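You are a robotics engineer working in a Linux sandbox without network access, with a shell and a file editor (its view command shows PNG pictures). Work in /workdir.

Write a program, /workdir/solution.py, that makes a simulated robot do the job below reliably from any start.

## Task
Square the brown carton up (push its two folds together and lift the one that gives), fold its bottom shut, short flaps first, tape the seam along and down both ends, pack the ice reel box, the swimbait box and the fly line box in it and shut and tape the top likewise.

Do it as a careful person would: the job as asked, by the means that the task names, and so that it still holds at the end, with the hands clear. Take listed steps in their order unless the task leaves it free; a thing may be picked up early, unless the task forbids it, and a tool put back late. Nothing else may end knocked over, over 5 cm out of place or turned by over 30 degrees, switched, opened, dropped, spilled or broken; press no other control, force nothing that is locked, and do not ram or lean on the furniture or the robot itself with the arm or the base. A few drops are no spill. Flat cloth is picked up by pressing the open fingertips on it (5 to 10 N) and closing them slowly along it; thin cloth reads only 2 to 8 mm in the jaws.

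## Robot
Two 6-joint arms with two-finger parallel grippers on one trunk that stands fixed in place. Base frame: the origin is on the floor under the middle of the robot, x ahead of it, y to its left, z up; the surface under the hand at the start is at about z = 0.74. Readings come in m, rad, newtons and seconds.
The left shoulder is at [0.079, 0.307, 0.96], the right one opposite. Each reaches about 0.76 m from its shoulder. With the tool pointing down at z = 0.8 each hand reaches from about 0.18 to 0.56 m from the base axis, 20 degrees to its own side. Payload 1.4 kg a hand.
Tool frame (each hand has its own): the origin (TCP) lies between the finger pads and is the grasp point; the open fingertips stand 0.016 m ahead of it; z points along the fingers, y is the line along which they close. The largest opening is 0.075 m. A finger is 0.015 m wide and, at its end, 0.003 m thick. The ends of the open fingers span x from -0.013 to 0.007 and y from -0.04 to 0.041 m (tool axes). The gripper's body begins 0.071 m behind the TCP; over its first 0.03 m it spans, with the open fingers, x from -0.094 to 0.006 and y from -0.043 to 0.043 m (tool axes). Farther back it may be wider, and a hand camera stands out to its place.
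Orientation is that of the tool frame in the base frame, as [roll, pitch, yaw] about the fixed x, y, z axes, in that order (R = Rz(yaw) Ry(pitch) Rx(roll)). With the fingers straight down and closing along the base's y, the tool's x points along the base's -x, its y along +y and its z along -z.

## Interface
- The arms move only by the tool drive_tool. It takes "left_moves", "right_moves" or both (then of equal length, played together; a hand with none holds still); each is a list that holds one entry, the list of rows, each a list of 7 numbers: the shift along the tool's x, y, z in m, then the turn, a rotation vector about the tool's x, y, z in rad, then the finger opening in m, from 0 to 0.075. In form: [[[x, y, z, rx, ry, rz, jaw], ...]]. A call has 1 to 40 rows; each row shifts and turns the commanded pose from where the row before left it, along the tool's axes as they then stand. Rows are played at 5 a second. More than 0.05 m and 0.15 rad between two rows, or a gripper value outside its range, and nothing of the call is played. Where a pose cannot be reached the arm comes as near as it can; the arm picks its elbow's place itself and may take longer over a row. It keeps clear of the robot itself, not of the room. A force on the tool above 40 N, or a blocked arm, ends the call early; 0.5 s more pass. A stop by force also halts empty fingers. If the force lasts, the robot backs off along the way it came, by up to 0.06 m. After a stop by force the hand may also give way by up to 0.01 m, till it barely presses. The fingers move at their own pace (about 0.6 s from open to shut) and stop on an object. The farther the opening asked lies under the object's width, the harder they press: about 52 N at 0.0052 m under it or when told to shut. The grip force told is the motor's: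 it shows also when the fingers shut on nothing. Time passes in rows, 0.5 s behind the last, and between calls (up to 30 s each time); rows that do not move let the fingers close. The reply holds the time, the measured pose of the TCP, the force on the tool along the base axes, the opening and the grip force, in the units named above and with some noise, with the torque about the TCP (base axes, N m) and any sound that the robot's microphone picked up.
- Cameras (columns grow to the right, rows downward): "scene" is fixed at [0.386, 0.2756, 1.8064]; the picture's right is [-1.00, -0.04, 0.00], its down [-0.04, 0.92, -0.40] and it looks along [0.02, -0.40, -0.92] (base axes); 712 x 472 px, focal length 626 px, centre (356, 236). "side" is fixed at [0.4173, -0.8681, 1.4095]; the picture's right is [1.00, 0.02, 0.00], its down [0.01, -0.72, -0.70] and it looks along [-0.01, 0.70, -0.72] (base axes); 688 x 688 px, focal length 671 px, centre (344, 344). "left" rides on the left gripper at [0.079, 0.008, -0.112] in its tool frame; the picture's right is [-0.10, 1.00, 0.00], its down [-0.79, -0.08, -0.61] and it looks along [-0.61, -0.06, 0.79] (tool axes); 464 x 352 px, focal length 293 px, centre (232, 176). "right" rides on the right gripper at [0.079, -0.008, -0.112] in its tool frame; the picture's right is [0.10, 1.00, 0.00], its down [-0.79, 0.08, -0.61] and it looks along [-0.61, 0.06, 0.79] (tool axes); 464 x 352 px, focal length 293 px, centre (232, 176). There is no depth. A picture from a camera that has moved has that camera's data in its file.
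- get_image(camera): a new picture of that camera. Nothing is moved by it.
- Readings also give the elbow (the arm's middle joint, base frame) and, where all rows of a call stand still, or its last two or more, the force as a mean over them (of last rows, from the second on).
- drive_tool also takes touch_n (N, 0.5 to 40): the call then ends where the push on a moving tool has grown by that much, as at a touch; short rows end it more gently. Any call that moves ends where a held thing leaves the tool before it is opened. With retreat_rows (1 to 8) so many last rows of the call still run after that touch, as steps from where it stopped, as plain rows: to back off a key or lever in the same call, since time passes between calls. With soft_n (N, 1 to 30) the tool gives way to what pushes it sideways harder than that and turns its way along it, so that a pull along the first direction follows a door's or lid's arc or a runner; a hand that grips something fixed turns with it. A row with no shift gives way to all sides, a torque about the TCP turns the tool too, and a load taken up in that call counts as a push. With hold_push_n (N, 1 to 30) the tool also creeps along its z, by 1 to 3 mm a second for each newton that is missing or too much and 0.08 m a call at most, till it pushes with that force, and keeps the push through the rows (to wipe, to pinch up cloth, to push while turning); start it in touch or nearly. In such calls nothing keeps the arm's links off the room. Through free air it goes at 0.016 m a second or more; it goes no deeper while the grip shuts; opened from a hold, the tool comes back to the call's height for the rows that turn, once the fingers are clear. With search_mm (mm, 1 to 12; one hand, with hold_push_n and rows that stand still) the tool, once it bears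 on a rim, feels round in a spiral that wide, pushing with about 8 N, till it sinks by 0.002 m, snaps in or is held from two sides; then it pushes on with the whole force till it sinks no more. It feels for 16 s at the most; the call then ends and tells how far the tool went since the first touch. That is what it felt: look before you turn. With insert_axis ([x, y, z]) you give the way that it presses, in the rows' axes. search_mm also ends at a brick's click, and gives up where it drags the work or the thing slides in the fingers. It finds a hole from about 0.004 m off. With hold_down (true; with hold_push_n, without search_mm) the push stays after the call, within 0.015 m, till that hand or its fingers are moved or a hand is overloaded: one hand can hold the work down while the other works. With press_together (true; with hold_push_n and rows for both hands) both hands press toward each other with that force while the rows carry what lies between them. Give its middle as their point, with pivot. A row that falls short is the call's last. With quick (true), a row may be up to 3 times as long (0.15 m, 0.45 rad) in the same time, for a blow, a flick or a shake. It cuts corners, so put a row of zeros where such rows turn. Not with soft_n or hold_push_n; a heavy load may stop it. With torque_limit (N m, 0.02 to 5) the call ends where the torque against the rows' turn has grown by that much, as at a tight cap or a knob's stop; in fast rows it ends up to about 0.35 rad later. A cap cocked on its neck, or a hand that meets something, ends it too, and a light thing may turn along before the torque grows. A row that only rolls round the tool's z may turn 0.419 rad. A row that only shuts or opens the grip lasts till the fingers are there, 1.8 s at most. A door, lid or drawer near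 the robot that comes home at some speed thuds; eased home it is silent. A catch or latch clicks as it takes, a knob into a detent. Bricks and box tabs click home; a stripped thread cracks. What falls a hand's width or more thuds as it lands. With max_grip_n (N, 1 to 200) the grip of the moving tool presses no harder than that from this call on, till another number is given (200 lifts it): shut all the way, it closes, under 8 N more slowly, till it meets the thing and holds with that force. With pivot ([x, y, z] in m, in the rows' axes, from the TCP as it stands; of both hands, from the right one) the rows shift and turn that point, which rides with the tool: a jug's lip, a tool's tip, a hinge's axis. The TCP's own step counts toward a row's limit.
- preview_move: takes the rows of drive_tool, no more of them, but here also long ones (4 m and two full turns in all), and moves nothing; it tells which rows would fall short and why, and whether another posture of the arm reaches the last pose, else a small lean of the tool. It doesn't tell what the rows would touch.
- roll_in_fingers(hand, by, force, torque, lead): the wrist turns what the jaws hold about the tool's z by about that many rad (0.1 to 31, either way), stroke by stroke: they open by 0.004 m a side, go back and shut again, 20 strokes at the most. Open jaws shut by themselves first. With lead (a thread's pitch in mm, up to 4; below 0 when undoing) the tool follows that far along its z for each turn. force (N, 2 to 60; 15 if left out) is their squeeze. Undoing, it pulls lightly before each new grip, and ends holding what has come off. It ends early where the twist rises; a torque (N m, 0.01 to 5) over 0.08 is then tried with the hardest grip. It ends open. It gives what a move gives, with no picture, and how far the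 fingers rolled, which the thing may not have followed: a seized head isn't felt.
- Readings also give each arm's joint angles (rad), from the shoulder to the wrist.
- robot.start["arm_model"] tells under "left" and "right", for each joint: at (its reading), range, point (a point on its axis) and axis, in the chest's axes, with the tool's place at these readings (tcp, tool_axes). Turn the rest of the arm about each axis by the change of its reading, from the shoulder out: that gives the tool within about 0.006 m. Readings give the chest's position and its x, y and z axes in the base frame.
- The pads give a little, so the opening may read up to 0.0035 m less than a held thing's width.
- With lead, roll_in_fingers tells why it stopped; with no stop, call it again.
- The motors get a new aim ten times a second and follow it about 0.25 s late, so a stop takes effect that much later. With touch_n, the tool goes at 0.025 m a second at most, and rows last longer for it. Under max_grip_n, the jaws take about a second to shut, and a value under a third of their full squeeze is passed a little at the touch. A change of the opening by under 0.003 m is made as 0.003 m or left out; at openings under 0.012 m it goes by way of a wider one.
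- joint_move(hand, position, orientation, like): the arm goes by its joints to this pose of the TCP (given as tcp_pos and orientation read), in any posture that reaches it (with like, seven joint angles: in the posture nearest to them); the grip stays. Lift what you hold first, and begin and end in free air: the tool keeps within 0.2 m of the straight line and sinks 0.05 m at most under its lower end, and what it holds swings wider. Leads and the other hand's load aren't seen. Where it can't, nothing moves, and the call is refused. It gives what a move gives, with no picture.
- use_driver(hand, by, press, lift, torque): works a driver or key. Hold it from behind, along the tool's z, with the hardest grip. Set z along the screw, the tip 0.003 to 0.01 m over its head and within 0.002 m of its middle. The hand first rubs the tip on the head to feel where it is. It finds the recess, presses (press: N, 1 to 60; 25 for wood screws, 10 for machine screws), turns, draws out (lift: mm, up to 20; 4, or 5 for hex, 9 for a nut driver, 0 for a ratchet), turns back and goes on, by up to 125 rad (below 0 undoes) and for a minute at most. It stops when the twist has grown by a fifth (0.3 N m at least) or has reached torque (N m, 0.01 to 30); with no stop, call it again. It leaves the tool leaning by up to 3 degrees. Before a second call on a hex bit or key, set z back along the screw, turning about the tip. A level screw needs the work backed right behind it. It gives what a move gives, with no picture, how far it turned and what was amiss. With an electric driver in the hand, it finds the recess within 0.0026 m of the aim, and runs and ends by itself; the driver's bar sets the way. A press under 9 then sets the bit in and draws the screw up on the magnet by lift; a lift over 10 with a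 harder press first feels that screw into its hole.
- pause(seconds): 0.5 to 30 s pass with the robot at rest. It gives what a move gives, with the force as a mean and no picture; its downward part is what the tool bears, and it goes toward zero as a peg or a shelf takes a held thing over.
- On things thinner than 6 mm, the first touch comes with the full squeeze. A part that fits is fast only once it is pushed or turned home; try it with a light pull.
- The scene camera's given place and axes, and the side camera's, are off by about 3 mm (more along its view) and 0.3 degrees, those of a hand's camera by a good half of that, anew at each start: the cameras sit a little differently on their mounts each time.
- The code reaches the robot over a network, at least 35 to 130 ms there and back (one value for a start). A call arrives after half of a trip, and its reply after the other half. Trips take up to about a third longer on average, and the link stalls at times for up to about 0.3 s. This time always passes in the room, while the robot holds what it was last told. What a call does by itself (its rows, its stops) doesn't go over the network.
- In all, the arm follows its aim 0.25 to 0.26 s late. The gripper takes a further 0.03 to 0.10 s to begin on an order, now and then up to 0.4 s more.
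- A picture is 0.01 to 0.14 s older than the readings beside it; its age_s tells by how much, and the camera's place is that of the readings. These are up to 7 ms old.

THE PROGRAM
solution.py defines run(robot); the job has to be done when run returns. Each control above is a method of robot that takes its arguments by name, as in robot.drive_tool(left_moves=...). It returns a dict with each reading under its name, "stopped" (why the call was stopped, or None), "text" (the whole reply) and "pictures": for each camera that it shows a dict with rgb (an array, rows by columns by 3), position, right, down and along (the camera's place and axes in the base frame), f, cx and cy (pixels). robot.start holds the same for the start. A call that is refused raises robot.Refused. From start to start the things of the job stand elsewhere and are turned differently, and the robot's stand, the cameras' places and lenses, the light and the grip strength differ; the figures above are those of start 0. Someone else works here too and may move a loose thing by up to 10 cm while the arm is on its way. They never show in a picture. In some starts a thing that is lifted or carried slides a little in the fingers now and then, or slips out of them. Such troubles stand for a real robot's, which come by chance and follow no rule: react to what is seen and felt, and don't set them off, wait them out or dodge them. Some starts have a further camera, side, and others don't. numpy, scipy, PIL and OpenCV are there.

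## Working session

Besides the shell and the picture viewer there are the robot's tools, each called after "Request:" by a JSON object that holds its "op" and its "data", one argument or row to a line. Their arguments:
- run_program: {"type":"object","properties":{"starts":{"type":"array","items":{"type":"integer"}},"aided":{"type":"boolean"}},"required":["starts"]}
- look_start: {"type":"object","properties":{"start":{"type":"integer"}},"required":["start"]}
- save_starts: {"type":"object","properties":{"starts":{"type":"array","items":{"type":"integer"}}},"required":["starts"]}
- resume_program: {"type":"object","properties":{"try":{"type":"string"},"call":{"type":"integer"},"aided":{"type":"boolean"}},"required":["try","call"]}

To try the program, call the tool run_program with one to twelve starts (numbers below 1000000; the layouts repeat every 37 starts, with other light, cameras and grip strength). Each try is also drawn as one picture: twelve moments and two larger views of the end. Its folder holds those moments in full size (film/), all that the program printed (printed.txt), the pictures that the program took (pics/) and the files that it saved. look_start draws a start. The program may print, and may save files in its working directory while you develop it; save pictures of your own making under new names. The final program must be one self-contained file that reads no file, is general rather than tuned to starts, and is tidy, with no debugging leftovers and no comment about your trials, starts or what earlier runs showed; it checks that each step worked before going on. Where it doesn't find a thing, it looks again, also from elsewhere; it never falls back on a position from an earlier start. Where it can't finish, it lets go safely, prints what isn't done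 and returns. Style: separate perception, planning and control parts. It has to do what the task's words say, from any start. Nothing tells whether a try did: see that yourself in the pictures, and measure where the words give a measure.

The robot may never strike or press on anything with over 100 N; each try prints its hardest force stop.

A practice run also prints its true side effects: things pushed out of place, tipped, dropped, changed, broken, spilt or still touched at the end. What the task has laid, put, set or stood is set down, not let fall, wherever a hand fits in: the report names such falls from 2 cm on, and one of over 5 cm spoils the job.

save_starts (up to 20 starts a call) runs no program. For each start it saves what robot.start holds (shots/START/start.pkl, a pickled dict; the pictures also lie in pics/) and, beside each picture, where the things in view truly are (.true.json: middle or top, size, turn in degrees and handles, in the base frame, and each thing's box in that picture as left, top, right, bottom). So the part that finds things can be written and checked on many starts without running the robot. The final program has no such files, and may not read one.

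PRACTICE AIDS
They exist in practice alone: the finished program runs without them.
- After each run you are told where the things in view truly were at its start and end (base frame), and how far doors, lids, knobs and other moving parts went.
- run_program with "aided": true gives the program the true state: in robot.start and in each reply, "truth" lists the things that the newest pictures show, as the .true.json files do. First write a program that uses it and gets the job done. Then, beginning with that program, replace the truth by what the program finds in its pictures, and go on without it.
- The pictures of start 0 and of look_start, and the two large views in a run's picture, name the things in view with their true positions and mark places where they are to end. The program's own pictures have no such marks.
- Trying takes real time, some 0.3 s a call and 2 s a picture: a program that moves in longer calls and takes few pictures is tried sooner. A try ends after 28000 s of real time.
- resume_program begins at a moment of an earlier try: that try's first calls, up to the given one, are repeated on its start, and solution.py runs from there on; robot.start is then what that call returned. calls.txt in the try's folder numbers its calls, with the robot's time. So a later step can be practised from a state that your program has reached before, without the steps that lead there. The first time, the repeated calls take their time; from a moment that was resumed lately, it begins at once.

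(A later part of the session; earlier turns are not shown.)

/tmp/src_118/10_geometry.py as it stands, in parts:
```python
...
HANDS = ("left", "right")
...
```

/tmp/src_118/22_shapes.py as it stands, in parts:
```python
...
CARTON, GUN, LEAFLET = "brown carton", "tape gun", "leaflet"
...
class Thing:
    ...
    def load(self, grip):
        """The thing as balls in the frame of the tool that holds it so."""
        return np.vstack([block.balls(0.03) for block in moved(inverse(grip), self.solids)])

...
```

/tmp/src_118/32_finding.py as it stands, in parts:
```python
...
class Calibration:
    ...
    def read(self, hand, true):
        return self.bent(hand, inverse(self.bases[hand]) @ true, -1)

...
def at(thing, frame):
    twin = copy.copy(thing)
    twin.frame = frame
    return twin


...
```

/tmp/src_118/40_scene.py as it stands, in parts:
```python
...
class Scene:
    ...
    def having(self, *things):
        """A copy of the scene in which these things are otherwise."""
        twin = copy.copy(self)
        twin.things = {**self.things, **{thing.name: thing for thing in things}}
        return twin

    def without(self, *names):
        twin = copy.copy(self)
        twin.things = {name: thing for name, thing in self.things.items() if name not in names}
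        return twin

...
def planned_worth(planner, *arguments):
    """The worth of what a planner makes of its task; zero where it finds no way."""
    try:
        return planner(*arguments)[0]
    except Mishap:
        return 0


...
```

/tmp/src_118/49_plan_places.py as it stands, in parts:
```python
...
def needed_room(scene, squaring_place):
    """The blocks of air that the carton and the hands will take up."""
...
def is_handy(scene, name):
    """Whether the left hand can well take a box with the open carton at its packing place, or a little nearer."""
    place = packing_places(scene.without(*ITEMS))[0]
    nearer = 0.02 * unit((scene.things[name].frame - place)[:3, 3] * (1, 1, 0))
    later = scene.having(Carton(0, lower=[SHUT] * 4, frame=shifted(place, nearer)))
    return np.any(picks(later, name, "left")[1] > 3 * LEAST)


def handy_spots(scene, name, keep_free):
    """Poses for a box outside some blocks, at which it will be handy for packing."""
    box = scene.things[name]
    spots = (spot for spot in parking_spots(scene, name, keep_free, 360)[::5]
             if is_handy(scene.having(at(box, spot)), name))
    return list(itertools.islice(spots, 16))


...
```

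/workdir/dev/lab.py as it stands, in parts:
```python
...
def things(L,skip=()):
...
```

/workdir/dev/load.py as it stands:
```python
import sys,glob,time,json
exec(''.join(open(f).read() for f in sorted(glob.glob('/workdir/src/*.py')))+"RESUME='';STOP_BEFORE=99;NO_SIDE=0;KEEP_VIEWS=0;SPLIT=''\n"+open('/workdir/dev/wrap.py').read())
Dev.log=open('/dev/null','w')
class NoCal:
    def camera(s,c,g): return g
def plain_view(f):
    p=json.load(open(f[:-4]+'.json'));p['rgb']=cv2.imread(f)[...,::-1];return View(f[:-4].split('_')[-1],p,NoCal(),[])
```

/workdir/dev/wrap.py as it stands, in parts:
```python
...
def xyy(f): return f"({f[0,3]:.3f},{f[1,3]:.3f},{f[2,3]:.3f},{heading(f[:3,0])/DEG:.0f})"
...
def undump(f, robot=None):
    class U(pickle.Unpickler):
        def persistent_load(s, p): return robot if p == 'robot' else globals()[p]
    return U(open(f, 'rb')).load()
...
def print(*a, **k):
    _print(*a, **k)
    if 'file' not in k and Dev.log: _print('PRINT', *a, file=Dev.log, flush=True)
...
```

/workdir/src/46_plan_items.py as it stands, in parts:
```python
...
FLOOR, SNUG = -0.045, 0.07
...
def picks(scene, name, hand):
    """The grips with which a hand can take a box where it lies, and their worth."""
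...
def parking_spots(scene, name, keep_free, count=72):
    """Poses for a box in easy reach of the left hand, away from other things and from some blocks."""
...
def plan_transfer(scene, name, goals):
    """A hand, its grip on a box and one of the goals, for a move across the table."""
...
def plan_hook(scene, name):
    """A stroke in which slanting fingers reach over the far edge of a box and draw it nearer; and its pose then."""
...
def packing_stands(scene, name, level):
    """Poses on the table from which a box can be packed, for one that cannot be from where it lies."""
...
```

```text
truly, at the end (base frame, m): brown carton middle [0.447, -0.14, 0.792], turned -56.0 degrees; red tape gun middle [0.361, -0.6, 0.769], turned 11.0 degrees; brown carton back top flap middle [0.354, -0.209, 0.843], turned to 90.3 degrees (shut 90.0, open 0.0); brown carton back wall middle [0.323, -0.231, 0.792], turned to 92.2 degrees (shut 90.0, open 0.0); brown carton right top flap middle [0.425, -0.247, 0.839], turned to 90.1 degrees (shut 90.0, open 0.0); brown carton right wall middle [0.448, -0.278, 0.792], turned to 87.8 degrees (shut 90.0, open 0.0); brown carton front top flap middle [0.415, -0.161, 0.843], turned to 90.3 degrees (shut 90.0, open 0.0); brown carton left top flap middle [0.345, -0.124, 0.839], turned to 90.4 degrees (shut 90.0, open 0.0); brown carton front bottom flap middle [0.415, -0.161, 0.742], turned to 90.0 degrees (shut 90.0, open 0.0); brown carton left wall middle [0.322, -0.093, 0.792], turned to 87.8 degrees (shut 90.0, open 0.0)
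truly, parts that move: brown carton back wall turns from 90 (shut) to 0 (open) degrees: 178 at the start, 45 to 178 on the way, 92.2 at the end; brown carton back bottom flap turns from 90 (shut) to 0 (open) degrees: 0 at the start, -0.1 to 90.3 on the way, 90.1 at the end; brown carton back top flap turns from 90 (shut) to 0 (open) degrees: 0 at the start, -1.3 to 90.3 on the way, 90.3 at the end; brown carton front bottom flap turns from 90 (shut) to 0 (open) degrees: 0 at the start, 0 to 90.3 on the way, 90 at the end; brown carton left wall turns from 90 (shut) to 0 (open) degrees: 2 at the start, 2 to 135 on the way, 87.8 at the end; brown carton front top flap turns from 90 (shut) to 0 (open) degrees: 0 at the start, -0.6 to 90.4 on the way, 90.3 at the end; brown carton left bottom flap turns from 90 (shut) to 0 (open) degrees: 0 at the start, -5.2 to 149.6 on the way, 89.7 at the end; brown carton left top flap turns from 90 (shut) to 0 (open) degrees: 0 at the start, 0 to 149.1 on the way, 90.4 at the end
end call 712 t=1274 real=1855 w88 b 90? 90? 90 90? t 90 90 90 90 @0.447,-0.140,0.792 y-56 t90

start 328: the program ran to its end; ended at 1174 s after 677 calls; force stops 0; side effects: none; picture: runs/119_start328/film.png
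truly, at the start (base frame, m): brown carton middle [0.299, -0.189, 0.742], turned -76.0 degrees; ice reel box middle [0.257, 0.108, 0.76], turned -31.0 degrees; brown carton inside top [0.255, -0.2, 0.818], turned -76.0 degrees; swimbait box middle [0.437, 0.033, 0.755], turned -17.0 degrees; fly line box middle [0.391, 0.136, 0.757], turned -99.0 degrees; brown carton back wall middle [0.336, -0.334, 0.751], turned to 178.0 degrees (shut 90.0, open 0.0); brown carton back top flap middle [0.422, -0.312, 0.751], turned to 0.0 degrees (shut 90.0, open 0.0); brown carton front top flap middle [0.385, -0.167, 0.742], turned to 0.0 degrees (shut 90.0, open 0.0); brown carton left wall middle [0.29, -0.155, 0.748], turned to 2.0 degrees (shut 90.0, open 0.0); brown carton right wall middle [0.345, -0.368, 0.744], turned to 2.0 degrees (shut 90.0, open 0.0); brown carton left top flap middle [0.372, -0.134, 0.748], turned to 0.0 degrees (shut 90.0, open 0.0); brown carton right top flap middle [0.427, -0.347, 0.744], turned to -0.0 degrees (shut 90.0, open 0.0); brown carton back bottom flap middle [0.25, -0.356, 0.751], turned to 0.0 degrees (shut 90.0, open 0.0); brown carton front bottom flap middle [0.213, -0.211, 0.742], turned to 0.0 degrees (shut 90.0, open 0.0); brown carton left bottom flap middle [0.208, -0.176, 0.748], turned to 0.0 degrees (shut 90.0, open 0.0); brown carton right bottom flap middle [0.262, -0.389, 0.744], turned to -0.0 degrees (shut 90.0, open 0.0)
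truly, at the end (base frame, m): brown carton middle [0.468, -0.127, 0.792], turned -38.0 degrees; brown carton back top flap middle [0.402, -0.222, 0.843], turned to 90.3 degrees (shut 90.0, open 0.0); brown carton back wall middle [0.378, -0.252, 0.792], turned to 92.6 degrees (shut 90.0, open 0.0); red tape gun middle [0.414, -0.599, 0.769], turned 10.0 degrees; brown carton right top flap middle [0.48, -0.236, 0.839], turned to 90.1 degrees (shut 90.0, open 0.0); brown carton left top flap middle [0.366, -0.143, 0.839], turned to 90.0 degrees (shut 90.0, open 0.0); brown carton front top flap middle [0.444, -0.157, 0.843], turned to 90.3 degrees (shut 90.0, open 0.0); brown carton right wall middle [0.511, -0.259, 0.792], turned to 87.4 degrees (shut 90.0, open 0.0); brown carton back bottom flap middle [0.402, -0.222, 0.742], turned to 90.0 degrees (shut 90.0, open 0.0); brown carton left wall middle [0.335, -0.12, 0.792], turned to 87.4 degrees (shut 90.0, open 0.0)
truly, parts that move: brown carton back wall turns from 90 (shut) to 0 (open) degrees: 178 at the start, 45 to 178 on the way, 92.6 at the end; brown carton back top flap turns from 90 (shut) to 0 (open) degrees: 0 at the start, -1.4 to 90.4 on the way, 90.3 at the end; brown carton front top flap turns from 90 (shut) to 0 (open) degrees: 0 at the start, 0 to 90.3 on the way, 90.3 at the end; brown carton left wall turns from 90 (shut) to 0 (open) degrees: 2 at the start, 2 to 135 on the way, 87.4 at the end; brown carton right wall turns from 90 (shut) to 0 (open) degrees: 2 at the start, 2 to 135 on the way, 87.4 at the end; brown carton left top flap turns from 90 (shut) to 0 (open) degrees: 0 at the start, 0 to 145.1 on the way, 90 at the end; brown carton right top flap turns from 90 (shut) to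 0 (open) degrees: -0 at the start, -5.5 to 145.9 on the way, 90.1 at the end; brown carton back bottom flap turns from 90 (shut) to 0 (open) degrees: 0 at the start, 0 to 90.3 on the way, 90 at the end
end call 677 t=1174 real=1656 w87 b 90? 90? 90? 90 t 90 90 90 90 @0.468,-0.127,0.792 y-38 t90

start 329: the program ran to its end; ended at 1287 s after 709 calls; force stops 0; side effects: none; picture: runs/119_start329/film.png
truly, at the start (base frame, m): brown carton middle [0.41, -0.089, 0.742], turned -74.0 degrees; ice reel box middle [0.363, 0.174, 0.76], turned 144.0 degrees; brown carton inside top [0.368, -0.101, 0.818], turned -74.0 degrees; swimbait box middle [0.467, 0.174, 0.755], turned -87.0 degrees; fly line box middle [0.579, 0.172, 0.757], turned -174.0 degrees; brown carton front bottom flap middle [0.325, -0.113, 0.742], turned to 0.0 degrees (shut 90.0, open 0.0); brown carton left bottom flap middle [0.319, -0.078, 0.748], turned to 0.0 degrees (shut 90.0, open 0.0); brown carton back bottom flap middle [0.366, -0.257, 0.751], turned to 0.0 degrees (shut 90.0, open 0.0); brown carton left wall middle [0.401, -0.055, 0.748], turned to 2.0 degrees (shut 90.0, open 0.0); brown carton back wall middle [0.452, -0.233, 0.751], turned to 178.0 degrees (shut 90.0, open 0.0); brown carton left top flap middle [0.482, -0.032, 0.748], turned to 0.0 degrees (shut 90.0, open 0.0); brown carton front top flap middle [0.496, -0.064, 0.742], turned to 0.0 degrees (shut 90.0, open 0.0); brown carton back top flap middle [0.537, -0.208, 0.751], turned to 0.0 degrees (shut 90.0, open 0.0)
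truly, at the end (base frame, m): brown carton middle [0.469, -0.122, 0.792], turned -40.0 degrees; brown carton back wall middle [0.374, -0.242, 0.792], turned to 91.6 degrees (shut 90.0, open 0.0); brown carton back top flap middle [0.398, -0.213, 0.843], turned to 90.3 degrees (shut 90.0, open 0.0); red tape gun middle [0.467, -0.499, 0.769], turned 10.0 degrees; brown carton right top flap middle [0.478, -0.23, 0.839], turned to 90.1 degrees (shut 90.0, open 0.0); brown carton left top flap middle [0.366, -0.134, 0.839], turned to 90.0 degrees (shut 90.0, open 0.0); brown carton right wall middle [0.508, -0.254, 0.792], turned to 88.4 degrees (shut 90.0, open 0.0); brown carton front top flap middle [0.445, -0.151, 0.843], turned to 90.3 degrees (shut 90.0, open 0.0); brown carton left wall middle [0.336, -0.11, 0.792], turned to 88.4 degrees (shut 90.0, open 0.0); brown carton front bottom flap middle [0.445, -0.151, 0.742], turned to 90.0 degrees (shut 90.0, open 0.0)
truly, parts that move: brown carton front bottom flap turns from 90 (shut) to 0 (open) degrees: 0 at the start, 0 to 90.3 on the way, 90 at the end; brown carton left bottom flap turns from 90 (shut) to 0 (open) degrees: 0 at the start, -5.2 to 149 on the way, 89.7 at the end; brown carton back bottom flap turns from 90 (shut) to 0 (open) degrees: 0 at the start, -1.4 to 90.3 on the way, 90 at the end; brown carton left wall turns from 90 (shut) to 0 (open) degrees: 2 at the start, 2 to 135 on the way, 88.4 at the end; brown carton back wall turns from 90 (shut) to 0 (open) degrees: 178 at the start, 45 to 178 on the way, 91.6 at the end; brown carton left top flap turns from 90 (shut) to 0 (open) degrees: 0 at the start, 0 to 141.3 on the way, 90 at the end; brown carton front top flap turns from 90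 (shut) to 0 (open) degrees: 0 at the start, -1.4 to 90.3 on the way, 90.3 at the end; brown carton back top flap turns from 90 (shut) to 0 (open) degrees: 0 at the start, -1.1 to 90.3 on the way, 90.3 at the end
end call 709 t=1286 real=1757 w88 b 90? 90? 90 90? t 90 90 90 90 @0.469,-0.122,0.792 y-40 t90

start 330: the program ran to its end; ended at 1361 s after 757 calls; force stops 0; side effects: none; picture: runs/119_start330/film.png
truly, at the start (base frame, m): ice reel box middle [0.438, 0.042, 0.76], turned -73.0 degrees; brown carton inside top [0.418, -0.188, 0.818], turned -80.0 degrees; swimbait box middle [0.539, 0.193, 0.755], turned 119.0 degrees; fly line box middle [0.695, 0.133, 0.757], turned 84.0 degrees; brown carton left bottom flap middle [0.372, -0.161, 0.748], turned to 0.0 degrees (shut 90.0, open 0.0); brown carton front bottom flap middle [0.375, -0.196, 0.742], turned to 0.0 degrees (shut 90.0, open 0.0); brown carton back bottom flap middle [0.402, -0.343, 0.751], turned to 0.0 degrees (shut 90.0, open 0.0); brown carton left wall middle [0.456, -0.145, 0.748], turned to 2.0 degrees (shut 90.0, open 0.0); brown carton right bottom flap middle [0.412, -0.377, 0.744], turned to -0.0 degrees (shut 90.0, open 0.0); brown carton back wall middle [0.489, -0.327, 0.751], turned to 178.0 degrees (shut 90.0, open 0.0); brown carton right wall middle [0.495, -0.362, 0.744], turned to 2.0 degrees (shut 90.0, open 0.0); brown carton left top flap middle [0.539, -0.13, 0.748], turned to 0.0 degrees (shut 90.0, open 0.0); brown carton front top flap middle [0.549, -0.164, 0.742], turned to 0.0 degrees (shut 90.0, open 0.0); brown carton back top flap middle [0.576, -0.311, 0.751], turned to 0.0 degrees (shut 90.0, open 0.0); brown carton right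 top flap middle [0.579, -0.347, 0.744], turned to -0.0 degrees (shut 90.0, open 0.0); red tape gun middle [0.514, -0.546, 0.769], turned 10.0 degrees
truly, at the end (base frame, m): brown carton middle [0.469, -0.127, 0.792], turned -39.0 degrees; brown carton back top flap middle [0.401, -0.22, 0.843], turned to 90.3 degrees (shut 90.0, open 0.0); brown carton right top flap middle [0.479, -0.236, 0.839], turned to 90.0 degrees (shut 90.0, open 0.0); brown carton back wall middle [0.377, -0.25, 0.792], turned to 92.6 degrees (shut 90.0, open 0.0); brown carton left top flap middle [0.367, -0.14, 0.839], turned to 90.0 degrees (shut 90.0, open 0.0); brown carton front top flap middle [0.445, -0.156, 0.843], turned to 90.3 degrees (shut 90.0, open 0.0); brown carton right wall middle [0.509, -0.259, 0.792], turned to 87.4 degrees (shut 90.0, open 0.0); brown carton left wall middle [0.336, -0.117, 0.792], turned to 87.4 degrees (shut 90.0, open 0.0); brown carton back bottom flap middle [0.401, -0.22, 0.742], turned to 90.0 degrees (shut 90.0, open 0.0)
truly, parts that move: brown carton left bottom flap turns from 90 (shut) to 0 (open) degrees: 0 at the start, -5.2 to 144.4 on the way, 89.7 at the end; brown carton front bottom flap turns from 90 (shut) to 0 (open) degrees: 0 at the start, -17 to 90.3 on the way, 90 at the end; brown carton back bottom flap turns from 90 (shut) to 0 (open) degrees: 0 at the start, 0 to 90.3 on the way, 90 at the end; brown carton left wall turns from 90 (shut) to 0 (open) degrees: 2 at the start, 2 to 135 on the way, 87.4 at the end; brown carton right bottom flap turns from 90 (shut) to 0 (open) degrees: -0 at the start, -0 to 145.6 on the way, 89.7 at the end; brown carton back wall turns from 90 (shut) to 0 (open) degrees: 178 at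 the start, 45 to 178 on the way, 92.6 at the end; brown carton right wall turns from 90 (shut) to 0 (open) degrees: 2 at the start, 2 to 135 on the way, 87.4 at the end; brown carton left top flap turns from 90 (shut) to 0 (open) degrees: 0 at the start, -0.1 to 147 on the way, 90 at the end
end call 757 t=1361 real=1856 w87 b 90? 90? 90? 90 t 90 90 90 90 @0.469,-0.127,0.792 y-39 t90

start 331: the program ran to its end; ended at 1268 s after 704 calls; force stops 0; side effects: none; picture: runs/119_start331/film.png
truly, at the start (base frame, m): brown carton middle [0.528, -0.221, 0.742], turned -106.0 degrees; ice reel box middle [0.439, -0.015, 0.76], turned -160.0 degrees; brown carton inside top [0.485, -0.208, 0.818], turned -106.0 degrees; swimbait box middle [0.505, 0.137, 0.755], turned -147.0 degrees; fly line box middle [0.573, 0.009, 0.757], turned 54.0 degrees; brown carton front bottom flap middle [0.443, -0.196, 0.742], turned to 0.0 degrees (shut 90.0, open 0.0); brown carton left bottom flap middle [0.456, -0.163, 0.748], turned to 0.0 degrees (shut 90.0, open 0.0); brown carton back bottom flap middle [0.401, -0.34, 0.751], turned to 0.0 degrees (shut 90.0, open 0.0); brown carton right bottom flap middle [0.395, -0.375, 0.744], turned to -0.0 degrees (shut 90.0, open 0.0); brown carton left wall middle [0.538, -0.187, 0.748], turned to 2.0 degrees (shut 90.0, open 0.0); brown carton back wall middle [0.486, -0.365, 0.751], turned to 178.0 degrees (shut 90.0, open 0.0); brown carton left top flap middle [0.62, -0.211, 0.748], turned to 0.0 degrees (shut 90.0, open 0.0); brown carton front top flap middle [0.613, -0.246, 0.742], turned to 0.0 degrees (shut 90.0, open 0.0); brown carton back top flap middle [0.571, -0.39, 0.751], turned to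 0.0 degrees (shut 90.0, open 0.0); red tape gun middle [0.464, -0.596, 0.769], turned 10.0 degrees
truly, at the end (base frame, m): brown carton middle [0.472, -0.127, 0.792], turned -41.0 degrees; brown carton back wall middle [0.376, -0.246, 0.792], turned to 92.6 degrees (shut 90.0, open 0.0); brown carton back top flap middle [0.401, -0.218, 0.843], turned to 90.3 degrees (shut 90.0, open 0.0); brown carton right top flap middle [0.478, -0.236, 0.839], turned to 90.0 degrees (shut 90.0, open 0.0); red tape gun middle [0.462, -0.593, 0.769], turned 11.0 degrees; brown carton left top flap middle [0.37, -0.137, 0.839], turned to 90.0 degrees (shut 90.0, open 0.0); brown carton right wall middle [0.508, -0.26, 0.792], turned to 87.4 degrees (shut 90.0, open 0.0); brown carton front top flap middle [0.447, -0.155, 0.843], turned to 90.3 degrees (shut 90.0, open 0.0); brown carton left wall middle [0.34, -0.113, 0.792], turned to 87.4 degrees (shut 90.0, open 0.0); brown carton front bottom flap middle [0.447, -0.155, 0.742], turned to 90.0 degrees (shut 90.0, open 0.0)
truly, parts that move: brown carton front bottom flap turns from 90 (shut) to 0 (open) degrees: 0 at the start, 0 to 90.3 on the way, 90 at the end; brown carton left bottom flap turns from 90 (shut) to 0 (open) degrees: 0 at the start, -5.2 to 147.8 on the way, 89.7 at the end; brown carton back bottom flap turns from 90 (shut) to 0 (open) degrees: 0 at the start, -1.5 to 90.3 on the way, 90 at the end; brown carton right bottom flap turns from 90 (shut) to 0 (open) degrees: -0 at the start, -0 to 146.4 on the way, 89.7 at the end; brown carton left wall turns from 90 (shut) to 0 (open) degrees: 2 at the start, 2 to 135 on the way, 87.4 at the end; brown carton back wall turns from 90 (shut) to 0 (open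) degrees: 178 at the start, 45 to 178 on the way, 92.6 at the end; brown carton left top flap turns from 90 (shut) to 0 (open) degrees: 0 at the start, -0.9 to 146.5 on the way, 90 at the end; brown carton front top flap turns from 90 (shut) to 0 (open) degrees: 0 at the start, 0 to 90.3 on the way, 90.3 at the end
end call 704 t=1268 real=1816 w87 b 90? 90? 90 90? t 90 90 90 90 @0.472,-0.127,0.792 y-41 t90

start 332: the program ran to its end; ended at 1515 s after 920 calls; force stops 0; side effects: none; picture: runs/119_start332/film.png
truly, at the start (base frame, m): brown carton middle [0.43, -0.064, 0.742], turned -75.0 degrees; ice reel box middle [0.418, 0.186, 0.76], turned -138.0 degrees; brown carton inside top [0.387, -0.076, 0.818], turned -75.0 degrees; swimbait box middle [0.613, 0.108, 0.755], turned 31.0 degrees; fly line box middle [0.633, 0.247, 0.757], turned 118.0 degrees; brown carton left bottom flap middle [0.339, -0.052, 0.748], turned to 0.0 degrees (shut 90.0, open 0.0); brown carton front bottom flap middle [0.344, -0.087, 0.742], turned to 0.0 degrees (shut 90.0, open 0.0); brown carton back bottom flap middle [0.382, -0.232, 0.751], turned to 0.0 degrees (shut 90.0, open 0.0); brown carton left wall middle [0.421, -0.03, 0.748], turned to 2.0 degrees (shut 90.0, open 0.0); brown carton right bottom flap middle [0.395, -0.265, 0.744], turned to -0.0 degrees (shut 90.0, open 0.0); brown carton back wall middle [0.468, -0.209, 0.751], turned to 178.0 degrees (shut 90.0, open 0.0); brown carton right wall middle [0.477, -0.244, 0.744], turned to 2.0 degrees (shut 90.0, open 0.0); brown carton left top flap middle [0.504, -0.009, 0.748], turned to 0.0 degrees (shut 90.0, open 0.0); brown carton front top flap middle [0.516, -0.042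, 0.742], turned to 0.0 degrees (shut 90.0, open 0.0); brown carton back top flap middle [0.554, -0.187, 0.751], turned to 0.0 degrees (shut 90.0, open 0.0); brown carton right top flap middle [0.559, -0.222, 0.744], turned to -0.0 degrees (shut 90.0, open 0.0)
truly, at the end (base frame, m): brown carton middle [0.467, -0.126, 0.792], turned -40.0 degrees; brown carton back wall middle [0.372, -0.247, 0.792], turned to 92.3 degrees (shut 90.0, open 0.0); brown carton back top flap middle [0.397, -0.218, 0.843], turned to 90.3 degrees (shut 90.0, open 0.0)
truly, parts that move: brown carton left bottom flap turns from 90 (shut) to 0 (open) degrees: 0 at the start, -5.3 to 149.8 on the way, 89.7 at the end; brown carton front bottom flap turns from 90 (shut) to 0 (open) degrees: 0 at the start, 0 to 90.4 on the way, 90 at the end; brown carton back bottom flap turns from 90 (shut) to 0 (open) degrees: 0 at the start, 0 to 90.3 on the way, 90 at the end; brown carton left wall turns from 90 (shut) to 0 (open) degrees: 2 at the start, 2 to 135 on the way, 87.7 at the end; brown carton right bottom flap turns from 90 (shut) to 0 (open) degrees: -0 at the start, -0 to 147.4 on the way, 89.7 at the end; brown carton back wall turns from 90 (shut) to 0 (open) degrees: 178 at the start, 45 to 178 on the way, 92.3 at the end; brown carton right wall turns from 90 (shut) to 0 (open) degrees: 2 at the start, 2 to 135 on the way, 87.7 at the end; brown carton left top flap turns from 90 (shut) to 0 (open) degrees: 0 at the start, 0 to 148.7 on the way, 90.3 at the end
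trying again: the left hand has met something on its way down
trying again: the ice reel box is not where it was
trying again: the ice reel box has slipped out of the fingers
trying again: the fly line box has slipped out of the fingers
trying again: the tape gun has shifted in the fingers
end call 920 t=1515 real=2066 w88? b 90? 90? 90? 90? t 90? 90? 90? 90 @0.467,-0.126,0.792 y-40 t90

start 336: the program ran to its end; ended at 1198 s after 668 calls; force stops 0; side effects: none; picture: runs/119_start336/film.png
truly, at the start (base frame, m): ice reel box middle [0.389, 0.238, 0.76], turned 14.0 degrees; brown carton inside top [0.479, -0.007, 0.818], turned -105.0 degrees; swimbait box middle [0.551, 0.292, 0.755], turned -155.0 degrees; fly line box middle [0.743, 0.189, 0.757], turned 152.0 degrees; brown carton back bottom flap middle [0.396, -0.14, 0.751], turned to 0.0 degrees (shut 90.0, open 0.0); brown carton right bottom flap middle [0.391, -0.175, 0.744], turned to -0.0 degrees (shut 90.0, open 0.0); brown carton back wall middle [0.482, -0.163, 0.751], turned to 178.0 degrees (shut 90.0, open 0.0); brown carton front bottom flap middle [0.436, 0.005, 0.742], turned to 0.0 degrees (shut 90.0, open 0.0); brown carton right wall middle [0.472, -0.197, 0.744], turned to 2.0 degrees (shut 90.0, open 0.0); brown carton left bottom flap middle [0.449, 0.038, 0.748], turned to 0.0 degrees (shut 90.0, open 0.0); brown carton left wall middle [0.531, 0.015, 0.748], turned to 2.0 degrees (shut 90.0, open 0.0); brown carton back top flap middle [0.567, -0.187, 0.751], turned to 0.0 degrees (shut 90.0, open 0.0); brown carton right top flap middle [0.554, -0.22, 0.744], turned to -0.0 degrees (shut 90.0, open 0.0); brown carton front top flap middle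 [0.607, -0.043, 0.742], turned to 0.0 degrees (shut 90.0, open 0.0); brown carton left top flap middle [0.613, -0.008, 0.748], turned to 0.0 degrees (shut 90.0, open 0.0); red tape gun middle [0.514, -0.396, 0.769], turned 10.0 degrees
truly, at the end (base frame, m): brown carton middle [0.47, -0.132, 0.792], turned -41.0 degrees; brown carton back top flap middle [0.399, -0.223, 0.843], turned to 90.3 degrees (shut 90.0, open 0.0); brown carton right top flap middle [0.477, -0.241, 0.839], turned to 90.0 degrees (shut 90.0, open 0.0); brown carton back wall middle [0.374, -0.252, 0.792], turned to 92.3 degrees (shut 90.0, open 0.0); brown carton left top flap middle [0.367, -0.142, 0.839], turned to 90.0 degrees (shut 90.0, open 0.0); brown carton front top flap middle [0.445, -0.16, 0.843], turned to 90.3 degrees (shut 90.0, open 0.0); brown carton right wall middle [0.507, -0.265, 0.792], turned to 87.7 degrees (shut 90.0, open 0.0); brown carton left wall middle [0.338, -0.119, 0.792], turned to 87.7 degrees (shut 90.0, open 0.0); brown carton back bottom flap middle [0.399, -0.223, 0.742], turned to 90.0 degrees (shut 90.0, open 0.0); red tape gun middle [0.515, -0.395, 0.769], turned 11.0 degrees
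truly, parts that move: brown carton back bottom flap turns from 90 (shut) to 0 (open) degrees: 0 at the start, 0 to 90.3 on the way, 90 at the end; brown carton right bottom flap turns from 90 (shut) to 0 (open) degrees: -0 at the start, -0 to 147.5 on the way, 89.7 at the end; brown carton back wall turns from 90 (shut) to 0 (open) degrees: 178 at the start, 45 to 178 on the way, 92.3 at the end; brown carton front bottom flap turns from 90 (shut) to 0 (open) degrees: 0 at the start, 0 to 90.3 on the way, 90 at the end; brown carton right wall turns from 90 (shut) to 0 (open) degrees: 2 at the start, 2 to 135 on the way, 87.7 at the end; brown carton left bottom flap turns from 90 (shut) to 0 (open) degrees: 0 at the start, -5.2 to 145.8 on the way, 89.7 at the end; brown carton left wall turns from 90 (shut) to 0 (open) degrees: 2 at the start, 2 to 135 on the way, 87.7 at the end; brown carton back top flap turns from 90 (shut) to 0 (open) degrees: 0 at the start, -1 to 90.4 on the way, 90.3 at the end
end call 668 t=1198 real=1691 w88 b 90? 90? 90? 90 t 90 90 90 90 @0.470,-0.132,0.792 y-41 t90
```

```bash
cd /workdir; grep -n "=====\|PRINT" runs/119_start324/log.txt | cut -c1-150 | uniq -f2 -c | head -40; grep "FOUND\|CAL" runs/119_start324/log.txt | cut -c1-200 | head; cat src/40_scene.py | sed -n 1,75p
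```

```text
      1 2:[1 1s] ===== 0 finding the things real=1
      1 32:[33 84s] ===== 1 making room real=152
      1 45:[36 99s] ===== 2 laying the carton straight real=198
      1 54:[48 114s] ===== 3 squaring the carton up real=216
      1 87:[73 164s] ===== 4 standing the carton bottom up real=289
      1 127:[108 220s] ===== 5 folding the bottom's short flaps real=371
      1 216:[198 386s] ===== 6 folding the bottom's long flaps real=637
      1 251:[235 459s] ===== 7 taping the bottom real=729
      1 320:[314 603s] ===== 8 turning the carton over real=944
      6 331:PRINT trying again: there is no place to draw the swimbait box to
      1 527:[459 825s] ===== 9 packing the ice reel box real=1206
      1 549:[481 857s] ===== 10 packing the swimbait box real=1245
     36 577:PRINT trying again: there is no place to draw the swimbait box to
      1 1713:PRINT FAILED 10 packing the swimbait box Stuck('too many attempts have failed') achieve:2832<pack:3291<run:3505
[32 70s] CAL 1490 1831 [array([-0. , -0.4,  0.3, -3.4,  0.1,  0.3]), array([-0.4, -0.6,  0.4,  2.7,  2. , -0.6])] err[-1.7  0.3 -0.2] -0.0d lean-88.0 up[0. 0. 0. 0.]  w2 b 0? -0 0? 0 t 0? -0 0? 0 @0.3
[32 70s] FOUND leaflet (0.660,-0.059,0.740,5) no truth
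[32 70s] FOUND tape gun (0.415,-0.396,0.769,11) err[0.9 0.2 0. ] +0.8d tilt0 
[32 70s] FOUND ice reel box (0.361,0.250,0.760,-11) err[-2.   2.2  0. ] -0.5d tilt0 
[32 70s] FOUND fly line box (0.470,0.292,0.757,97) err[-0.8  1.8  0.5] -0.4d tilt0 
[32 70s] FOUND swimbait box (0.579,0.223,0.755,81) err[-3.1 -0.6  0. ] -1.9d tilt0 
# ----------------------------------------------------------------------------------------------
# Planning: the scene, and the rating of moves. A worth is the least margin of any joint, in rad,
# or the least clearance, with a centimetre counted as a quarter of a radian
# ----------------------------------------------------------------------------------------------

AMPLE, PER_METRE, LEAST = 0.4, 25, 0.04


class Mishap(Exception):
    """A step has gone wrong; it may be tried again."""


class Moved(Mishap):
    """A thing has turned out to be elsewhere."""


class NoWay(Mishap):
    """The arms cannot do a step with the things where they are."""


class Stuck(Exception):
    """A step cannot be done."""


class Scene:
    """What is known of the table and of the things on it."""

    def __init__(self):
        self.things, self.table = {}, None

    @property
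    def carton(self):
        return self.things[CARTON]

    def put(self, thing):
        self.things[thing.name] = thing

    def having(self, *things):
        """A copy of the scene in which these things are otherwise."""
        twin = copy.copy(self)
        twin.things = {**self.things, **{thing.name: thing for thing in things}}
        return twin

    def without(self, *names):
        twin = copy.copy(self)
        twin.things = {name: thing for name, thing in self.things.items() if name not in names}
        return twin

    @contextlib.contextmanager
    def wary_of(self, thing):
        """Pictures from afar may mislead, so the hands also keep clear of where a thing was thought to be."""
        if gap(thing.frame, self.things[thing.name].frame)[0] > 0.025:
            self.put(at(Thing("doubt", {}, [at(thing, pose()).hull()]), thing.frame))
        try:
            yield
        finally:
            self.things.pop("doubt", None)

    def blocks(self, *but):
        """The things as obstacles, a carton as its hull."""
        groups = [[thing.hull()] if name == CARTON else thing.blocks(0.008 * (name == LEAFLET))
                  for name, thing in self.things.items() if name not in but]
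        return sum(groups, [])

    def hiding(self, name):
        """What may hide a thing from a camera."""
        return TRUNK + PLINTHS + [block for other, thing in self.things.items() if other != name
                                  for block in thing.blocks()]

    def inland(self, points):
        """How far points lie within the table's edges."""
        return -(points[..., :2] @ self.table[:, :2].T + self.table[:, 2]).max(axis=-1)


def attitudes(tilts, step=20):
```

View /workdir/runs/119_start324/film.png

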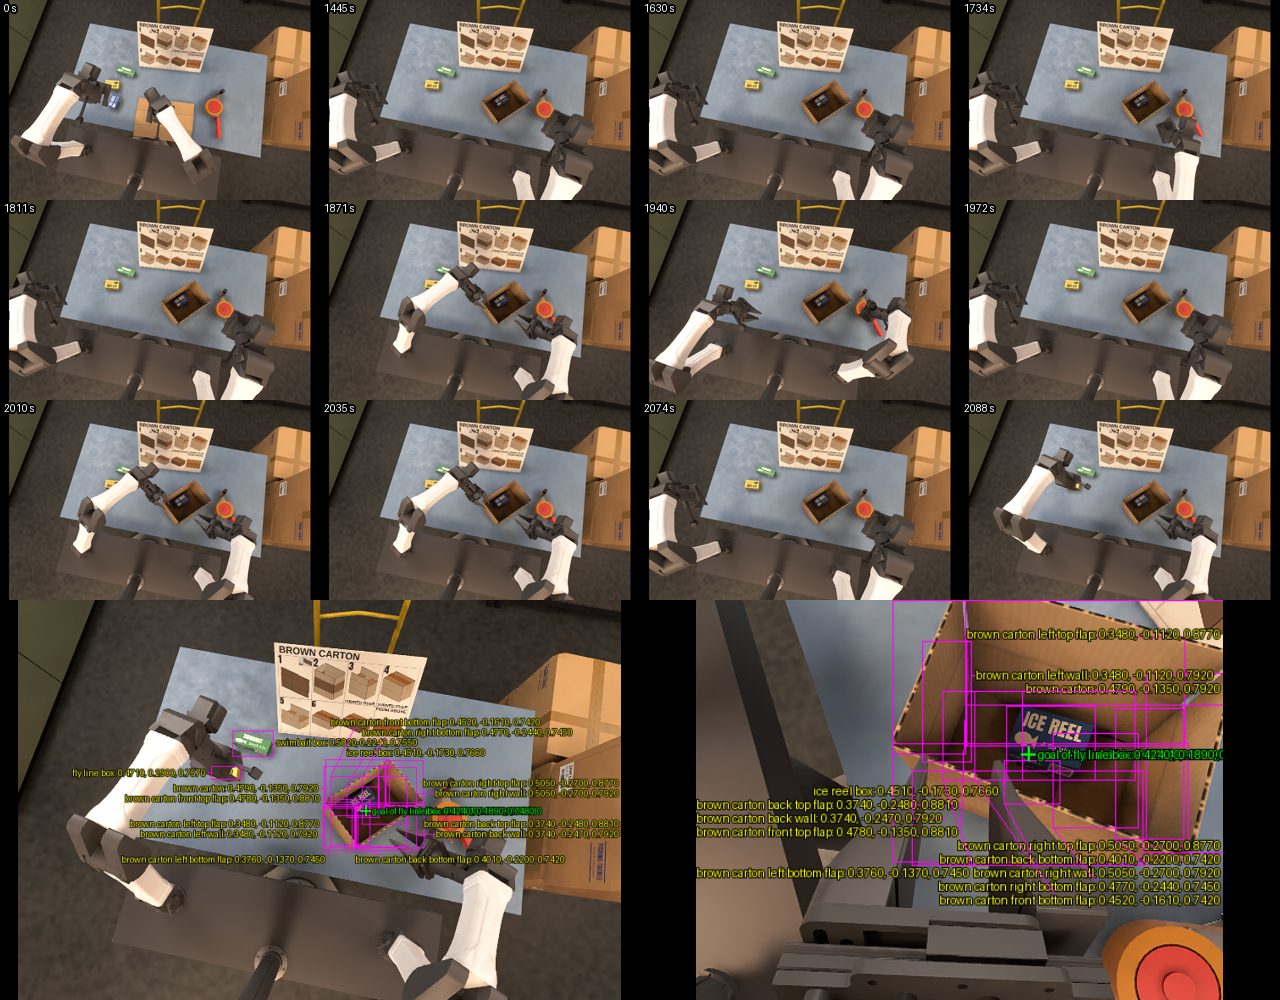

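```bash
cd /workdir && cat > exp/s324.py <<'P'
exec(open('/workdir/dev/load.py').read())
job,*_=undump('runs/119_start324/state_8.pkl'); sc=job.scene; n='swimbait box'
for tag,s in (('all',sc),('no fly',sc.without('fly line box')),('no leaflet',sc.without(LEAFLET)),('no fly/ice',sc.without('fly line box','ice reel box'))):
    o=[tag,[ (len(p[1]), p[1].max(initial=0).round(2)) for p in (picks(s,n,h) for h in HANDS)]]
    try: st,g=plan_hook(s,n); o.append(xyy(g))
    except Mishap as e: o.append(e)
    print(*o)
P
python3 exp/s324.py; grep -n "def best\b" -A8 src/40_scene.py; grep -n "def best_plan" -A16 src/40_scene.py; grep -n "def planned_worth" -A8 src/40_scene.py;  grep -n "def some" -A8 src/40_scene.py
```

```text
all [(51, np.float64(0.13)), (0, np.float64(0.0))] there is no place to draw the swimbait box to
no fly [(51, np.float64(0.13)), (0, np.float64(0.0))] (0.469,0.238,0.755,82)
no leaflet [(51, np.float64(0.13)), (0, np.float64(0.0))] there is no place to draw the swimbait box to
no fly/ice [(51, np.float64(0.13)), (0, np.float64(0.0))] (0.469,0.238,0.755,82)
96:def best(score, what):
97-    index = np.unravel_index(np.argmax(score), np.shape(score))
98-    if np.asarray(score)[index] < LEAST:
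99-        raise NoWay("the arms find no way to " + what)
100-    return index if len(index) > 1 else index[0]
101-
102-
103-def some(places, what):
104-    if not len(places):
109:def best_plan(planner, choices):
110-    """The best plan that a planner makes for any of these choices. A plan begins with its worth."""
111-    plans, failure = [], None
112-    for choice in choices:
113-        try:
114-            plans.append(planner(choice))
115-        except Mishap as mishap:
116-            failure = mishap
117-    if not plans:
118-        raise failure
119-    return max(plans, key=lambda plan: plan[0])
120-
121-
122-def planned_worth(planner, *arguments):
123-    """The worth of what a planner makes of its task; zero where it finds no way."""
124-    try:
125-        return planner(*arguments)[0]
122:def planned_worth(planner, *arguments):
123-    """The worth of what a planner makes of its task; zero where it finds no way."""
124-    try:
125-        return planner(*arguments)[0]
126-    except Mishap:
127-        return 0
128-
129-
130-def apart(first, second):
103:def some(places, what):
104-    if not len(places):
105-        raise NoWay("there is no place " + what)
106-    return places
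107-
108-
109-def best_plan(planner, choices):
110-    """The best plan that a planner makes for any of these choices. A plan begins with its worth."""
111-    plans, failure = [], None
```

```bash
cd /workdir && grep -n "PRINT\|MOVED\|=====" runs/119_start332/log.txt | cut -c1-170 | head -60
```

```text
2:[1 1s] ===== 0 finding the things real=1
32:[33 79s] ===== 1 making room real=138
63:PRINT trying again: the left hand has met something on its way down
113:[114 177s] ===== 2 laying the carton straight real=280
131:[139 213s] ===== 3 squaring the carton up real=326
165:[165 269s] ===== 4 standing the carton bottom up real=402
194:[185 305s] ===== 5 folding the bottom's short flaps real=459
263:[260 441s] ===== 6 folding the bottom's long flaps real=662
296:[298 510s] ===== 7 taping the bottom real=740
367:[380 653s] ===== 8 turning the carton over real=943
437:[446 752s] ===== 9 packing the ice reel box real=1072
456:[465 781s]    MOVED ice reel box [0.442, 0.224, 0.76] -138.0 -> [0.381, 0.249, 0.76] -136.0 0
462:PRINT trying again: the ice reel box is not where it was
518:PRINT trying again: the ice reel box has slipped out of the fingers
573:[570 921s]    MOVED ice reel box [0.404, 0.042, 0.78] 117.0 -> [0.407, 0.044, 0.767] 116.0 0
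577:[573 926s] ===== 10 packing the swimbait box real=1310
583:[580 940s]    MOVED ice reel box [0.408, 0.044, 0.767] 116.0 -> [0.4, 0.087, 0.767] 135.0 0
610:[607 972s]    MOVED swimbait box [0.358, 0.039, 0.773] -45.0 -> [0.357, 0.039, 0.762] -46.0 0
614:[610 976s] ===== 11 packing the fly line box real=1387
622:PRINT trying again: the fly line box has slipped out of the fingers
666:[669 1060s] ===== 12 folding the top's short flaps real=1497
673:[677 1082s]    MOVED ice reel box [0.401, 0.089, 0.767] 135.0 -> [0.452, -0.167, 0.768] 135.0 1
674:[677 1082s]    MOVED swimbait box [0.357, 0.04, 0.762] -46.0 -> [0.407, -0.216, 0.763] -46.0 1
675:[677 1082s]    MOVED fly line box [0.393, 0.086, 0.805] -135.0 -> [0.444, -0.171, 0.806] -135.0 1
723:[729 1186s]    MOVED fly line box [0.443, -0.171, 0.805] -135.0 -> [0.438, -0.165, 0.805] -136.0 0
730:[736 1197s]    MOVED swimbait box [0.407, -0.217, 0.762] -46.0 -> [0.4, -0.21, 0.762] -47.0 0
748:[755 1241s]    MOVED ice reel box [0.452, -0.168, 0.767] 135.0 -> [0.447, -0.163, 0.767] 134.0 0
755:[760 1247s] ===== 13 folding the top's long flaps real=1734
777:[787 1298s]    MOVED ice reel box [0.445, -0.161, 0.767] 136.0 -> [0.443, -0.164, 0.767] 140.0 0
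778:[787 1298s]    MOVED fly line box [0.436, -0.164, 0.805] -134.0 -> [0.435, -0.168, 0.805] -130.0 0
786:[796 1315s]    MOVED swimbait box [0.401, -0.211, 0.762] -45.0 -> [0.401, -0.218, 0.762] -42.0 0
792:[799 1317s] ===== 14 taping the top real=1811
803:PRINT trying again: the tape gun has shifted in the fingers
808:[817 1350s]    MOVED tape gun [0.526, -0.469, 0.773] 47.0 -> [0.526, -0.471, 0.769] 47.0 0
884:[901 1491s] ===== 15 putting the tape gun back real=2046
902:PRINT end call 920 t=1515 real=2066 w88? b 90? 90? 90? 90? t 90? 90? 90? 90 @0.467,-0.126,0.792 y-40 t90
```

```bash
cd /workdir && cat >> exp/s324.py <<'P'
needed=needed_room(sc,job.squaring_place)
g,w,c=picks(sc,n,'left'); T=sc.things[n].frame@g
print('tool z',np.unique(T[:,:3,2].round(1),axis=0),'tool x',np.unique(T[:,:3,0].round(1),axis=0))
print('handy',is_handy(sc,n))
t=time.time();H=handy_spots(sc,n,needed);print(len(H),[xyy(h) for h in H],time.time()-t)
for tag,G in (('handy',H),('parking',parking_spots(sc,n,needed)),('parking360',parking_spots(sc,n,needed,360)),('parkingall',parking_spots(sc,n,needed,3600)[::7])):
    try: h,gr,goal=plan_transfer(sc,n,G); print(tag,h,xyy(goal),is_handy(sc.having(at(sc.things[n],goal)),n))
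    except Mishap as e: print(tag,len(G),e)
print([xyy(p) for p in parking_spots(sc,n,needed,360)[::20]])
print({k:xyy(t.frame) for k,t in sc.things.items()}, sc.table)
job,*_=undump('runs/119_start324/state_10.pkl'); sc=job.scene
print(planned_worth(plan_packing,sc,n,FLOOR),[xyy(h) for h in packing_stands(sc,n,FLOOR)], len(picks(sc,n,'left')[1]))
P
python3 exp/s324.py | tail -n +5; sed -n 63,112p runs/119_start332/log.txt | grep -v "travel\|find\|fit " | cut -c1-200 | head -5;  sed -n 50,63p runs/119_start332/log.txt | cut -c1-200
```

```text
tool z [[-0.1 -0.6 -0.8]
 [-0.1 -0.5 -0.9]
 [-0.1 -0.4 -0.9]
 [-0.  -0.3 -1. ]
 [-0.  -0.3 -0.9]
 [-0.  -0.2 -1. ]
 [-0.  -0.1 -1. ]
 [ 0.   0.  -1. ]
 [ 0.   0.1 -1. ]
 [ 0.   0.2 -1. ]
 [ 0.   0.3 -1. ]
 [ 0.   0.3 -0.9]
 [ 0.1  0.4 -0.9]
 [ 0.1  0.5 -0.9]] tool x [[-0.1 -1.  -0.3]
 [-0.1 -1.  -0.2]
 [-0.1 -1.  -0.1]
 [-0.1 -1.   0. ]
 [-0.1 -1.   0.1]
 [-0.1 -1.   0.2]
 [-0.1 -1.   0.3]
 [-0.1 -0.9 -0.5]
 [-0.1 -0.9 -0.4]
 [-0.1 -0.9 -0.3]
 [-0.1 -0.9  0.3]
 [ 0.1  0.8 -0.6]
 [ 0.1  0.9 -0.5]
 [ 0.1  0.9 -0.4]
 [ 0.1  0.9 -0.3]
 [ 0.1  1.  -0.3]
 [ 0.1  1.  -0.2]
 [ 0.1  1.  -0.1]
 [ 0.1  1.   0. ]
 [ 0.1  1.   0.1]
 [ 0.1  1.   0.2]
 [ 0.1  1.   0.3]]
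handy True
16 ['(0.415,0.400,0.755,-158)', '(0.440,0.425,0.755,172)', '(0.415,0.425,0.755,52)', '(0.415,0.425,0.755,-128)', '(0.390,0.425,0.755,22)', '(0.365,0.400,0.755,52)', '(0.365,0.425,0.755,112)', '(0.365,0.425,0.755,22)', '(0.365,0.425,0.755,-158)', '(0.340,0.400,0.755,142)', '(0.340,0.400,0.755,52)', '(0.365,0.375,0.755,-158)', '(0.340,0.425,0.755,-98)', '(0.340,0.425,0.755,172)', '(0.315,0.400,0.755,-68)', '(0.315,0.425,0.755,-68)'] 0.8867323398590088
handy left (0.415,0.425,0.755,52) True
parking left (0.415,0.400,0.755,22) True
parking360 left (0.415,0.400,0.755,22) True
parkingall left (0.390,0.400,0.755,52) True
['(0.415,0.400,0.755,-158)', '(0.390,0.425,0.755,22)', '(0.365,0.425,0.755,-158)', '(0.340,0.425,0.755,-98)', '(0.315,0.375,0.755,172)', '(0.290,0.425,0.755,-98)', '(0.390,0.425,0.755,142)', '(0.440,0.400,0.755,172)', '(0.290,0.400,0.755,-128)', '(0.465,0.400,0.755,-158)', '(0.290,0.400,0.755,-8)', '(0.515,0.400,0.755,172)', '(0.540,0.400,0.755,-8)', '(0.540,0.375,0.755,-38)', '(0.590,0.275,0.755,-98)', '(0.590,0.325,0.755,-68)', '(0.565,0.425,0.755,-38)', '(0.565,0.350,0.755,-38)']
{'brown carton': '(0.443,-0.178,0.867,-39)', 'leaflet': '(0.660,-0.059,0.740,5)', 'tape gun': '(0.422,-0.475,0.769,35)', 'ice reel box': '(0.361,0.249,0.760,-10)', 'fly line box': '(0.469,0.289,0.757,96)', 'swimbait box': '(0.578,0.222,0.755,82)'} [[-1.     0.     0.2  ]
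 [-0.049 -0.999 -0.691]
 [ 1.    -0.008 -0.915]
 [-0.707 -0.707 -0.332]
 [-0.124 -0.992 -0.657]
 [ 0.555 -0.832 -1.071]
 [ 0.97  -0.243 -1.038]
 [ 0.707 -0.707 -1.117]
 [ 1.    -0.    -0.92 ]
 [ 0.894  0.447 -1.082]
 [ 0.196  0.981 -0.783]
 [ 0.707  0.707 -1.068]
 [-0.707  0.707 -0.262]
 [-0.447  0.894 -0.429]
 [-0.051  0.999 -0.587]
 [-0.    -1.    -0.73 ]
 [ 0.196 -0.981 -0.873]
 [-0.     1.    -0.63 ]
 [-0.05   0.999 -0.588]]
0.16723115785347 ['(0.440,0.425,0.755,171)', '(0.365,0.350,0.755,81)', '(0.390,0.400,0.755,-129)', '(0.340,0.325,0.755,81)', '(0.415,0.425,0.755,51)', '(0.365,0.375,0.755,-129)', '(0.340,0.350,0.755,-69)', '(0.390,0.425,0.755,171)'] 64
PRINT trying again: the left hand has met something on its way down
[65 120s] withdraw:2541 | l[0.431 0.349 0.767] e[-1. -1.  1.] 0.2d F[ 0. -0. -0.] g44 held[6. 0. 7.] | r[ 0.137 -0.487  1.039] e[-0.  0.  0.] 0.0d F[-0. -0.  0.] g75 w2? b 0 -0? 0 0? t 0 -0? 0 0? @0.4
[66 123s] withdraw:2551 | l[0.427 0.348 0.856] e[-3. -0. -1.] 1.3d F[ 0. -1. -2.] g44 held[ 6. -0.  7.] w2? b 0 -0? 0? 0? t 0 -0? 0 0? @0.430,-0.064,0.742 y-75 t0
[71 129s]    ! ["stopped in row 10 (left hand): the force on the tool changed by as much as was asked; the commanded pose now lies on the row's line, as far along as the tool got"]
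[71 129s] lower:2446 | l[0.599 0.104 0.77 ] e[0. 0. 0.] 0.0d F[ 0. -0.  1.] g44 held[ 9. -4.  9.] w2 b 0 -0 0 0 t 0 -0 0 0 @0.430,-0.064,0.742 y-75 t0
[48 100s] fingers left 74.9mm 0.2N
[49 102s] set_down:2928 | l[0.44  0.227 0.825] e[ 2. -0. -3.] 0.2d F[ 0.  1. -0.] g75 w2? b 0 -0? 0 0? t 0 -0? 0 0 @0.430,-0.064,0.742 y-75 t0
[52 102s]    fit ice reel box 102 105 0.97
[52 102s] LOC ice reel box (0.441,0.226,0.760,-48) ['sc', 'si', 'le'] err[-0.9  2.   0. ] -0.3d tilt0 
[53 106s] approach:2884>travel | l[0.602 0.103 0.813] e[-0. -0.  1.] 0.4d F[-2.  1. -0.] g75 
[56 106s]    fit swimbait box 82 104 0.79
[56 106s] LOC swimbait box (0.612,0.109,0.755,31) ['sc', 'si', 'le'] err[-1.1  1.4  0. ] +0.3d tilt0 
[57 108s] take:2903 | l[0.601 0.103 0.76 ] e[0. 0. 3.] 0.6d F[-1.  0.  1.] g75 w2 b 0 -0 0 0 t 0 -0 0 0 @0.430,-0.064,0.742 y-75 t0
[58 112s] fingers left 44.1mm 11.3N
[59 112s] take:2909 | l[0.601 0.104 0.78 ] e[-0.  1. -2.] 0.2d F[ 3. -1. -1.] g44 held[ 2. -2.  2.] w2 b 0 -0 0 0 t 0 -0 0 0 @0.430,-0.064,0.742 y-75 t0
[60 116s] set_down:2922>travel | l[0.426 0.349 0.812] e[-2. -1. -1.] 1.0d F[ 0.  0. -2.] g44 held[ 6. -0.  7.] 
[64 120s]    ! ["stopped in row 10 (left hand): the force on the tool changed by as much as was asked; the commanded pose now lies on the row's line, as far along as the tool got"]
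[64 120s] lower:2446 | l[0.432 0.349 0.766] e[0. 0. 0.] 0.0d F[-1. -0.  1.] g44 held[ 5. -0.  7.] w2? b 0 -0? 0 0? t 0 -0? 0 0? @0.430,-0.064,0.742 y-75 t0
PRINT trying again: the left hand has met something on its way down
```

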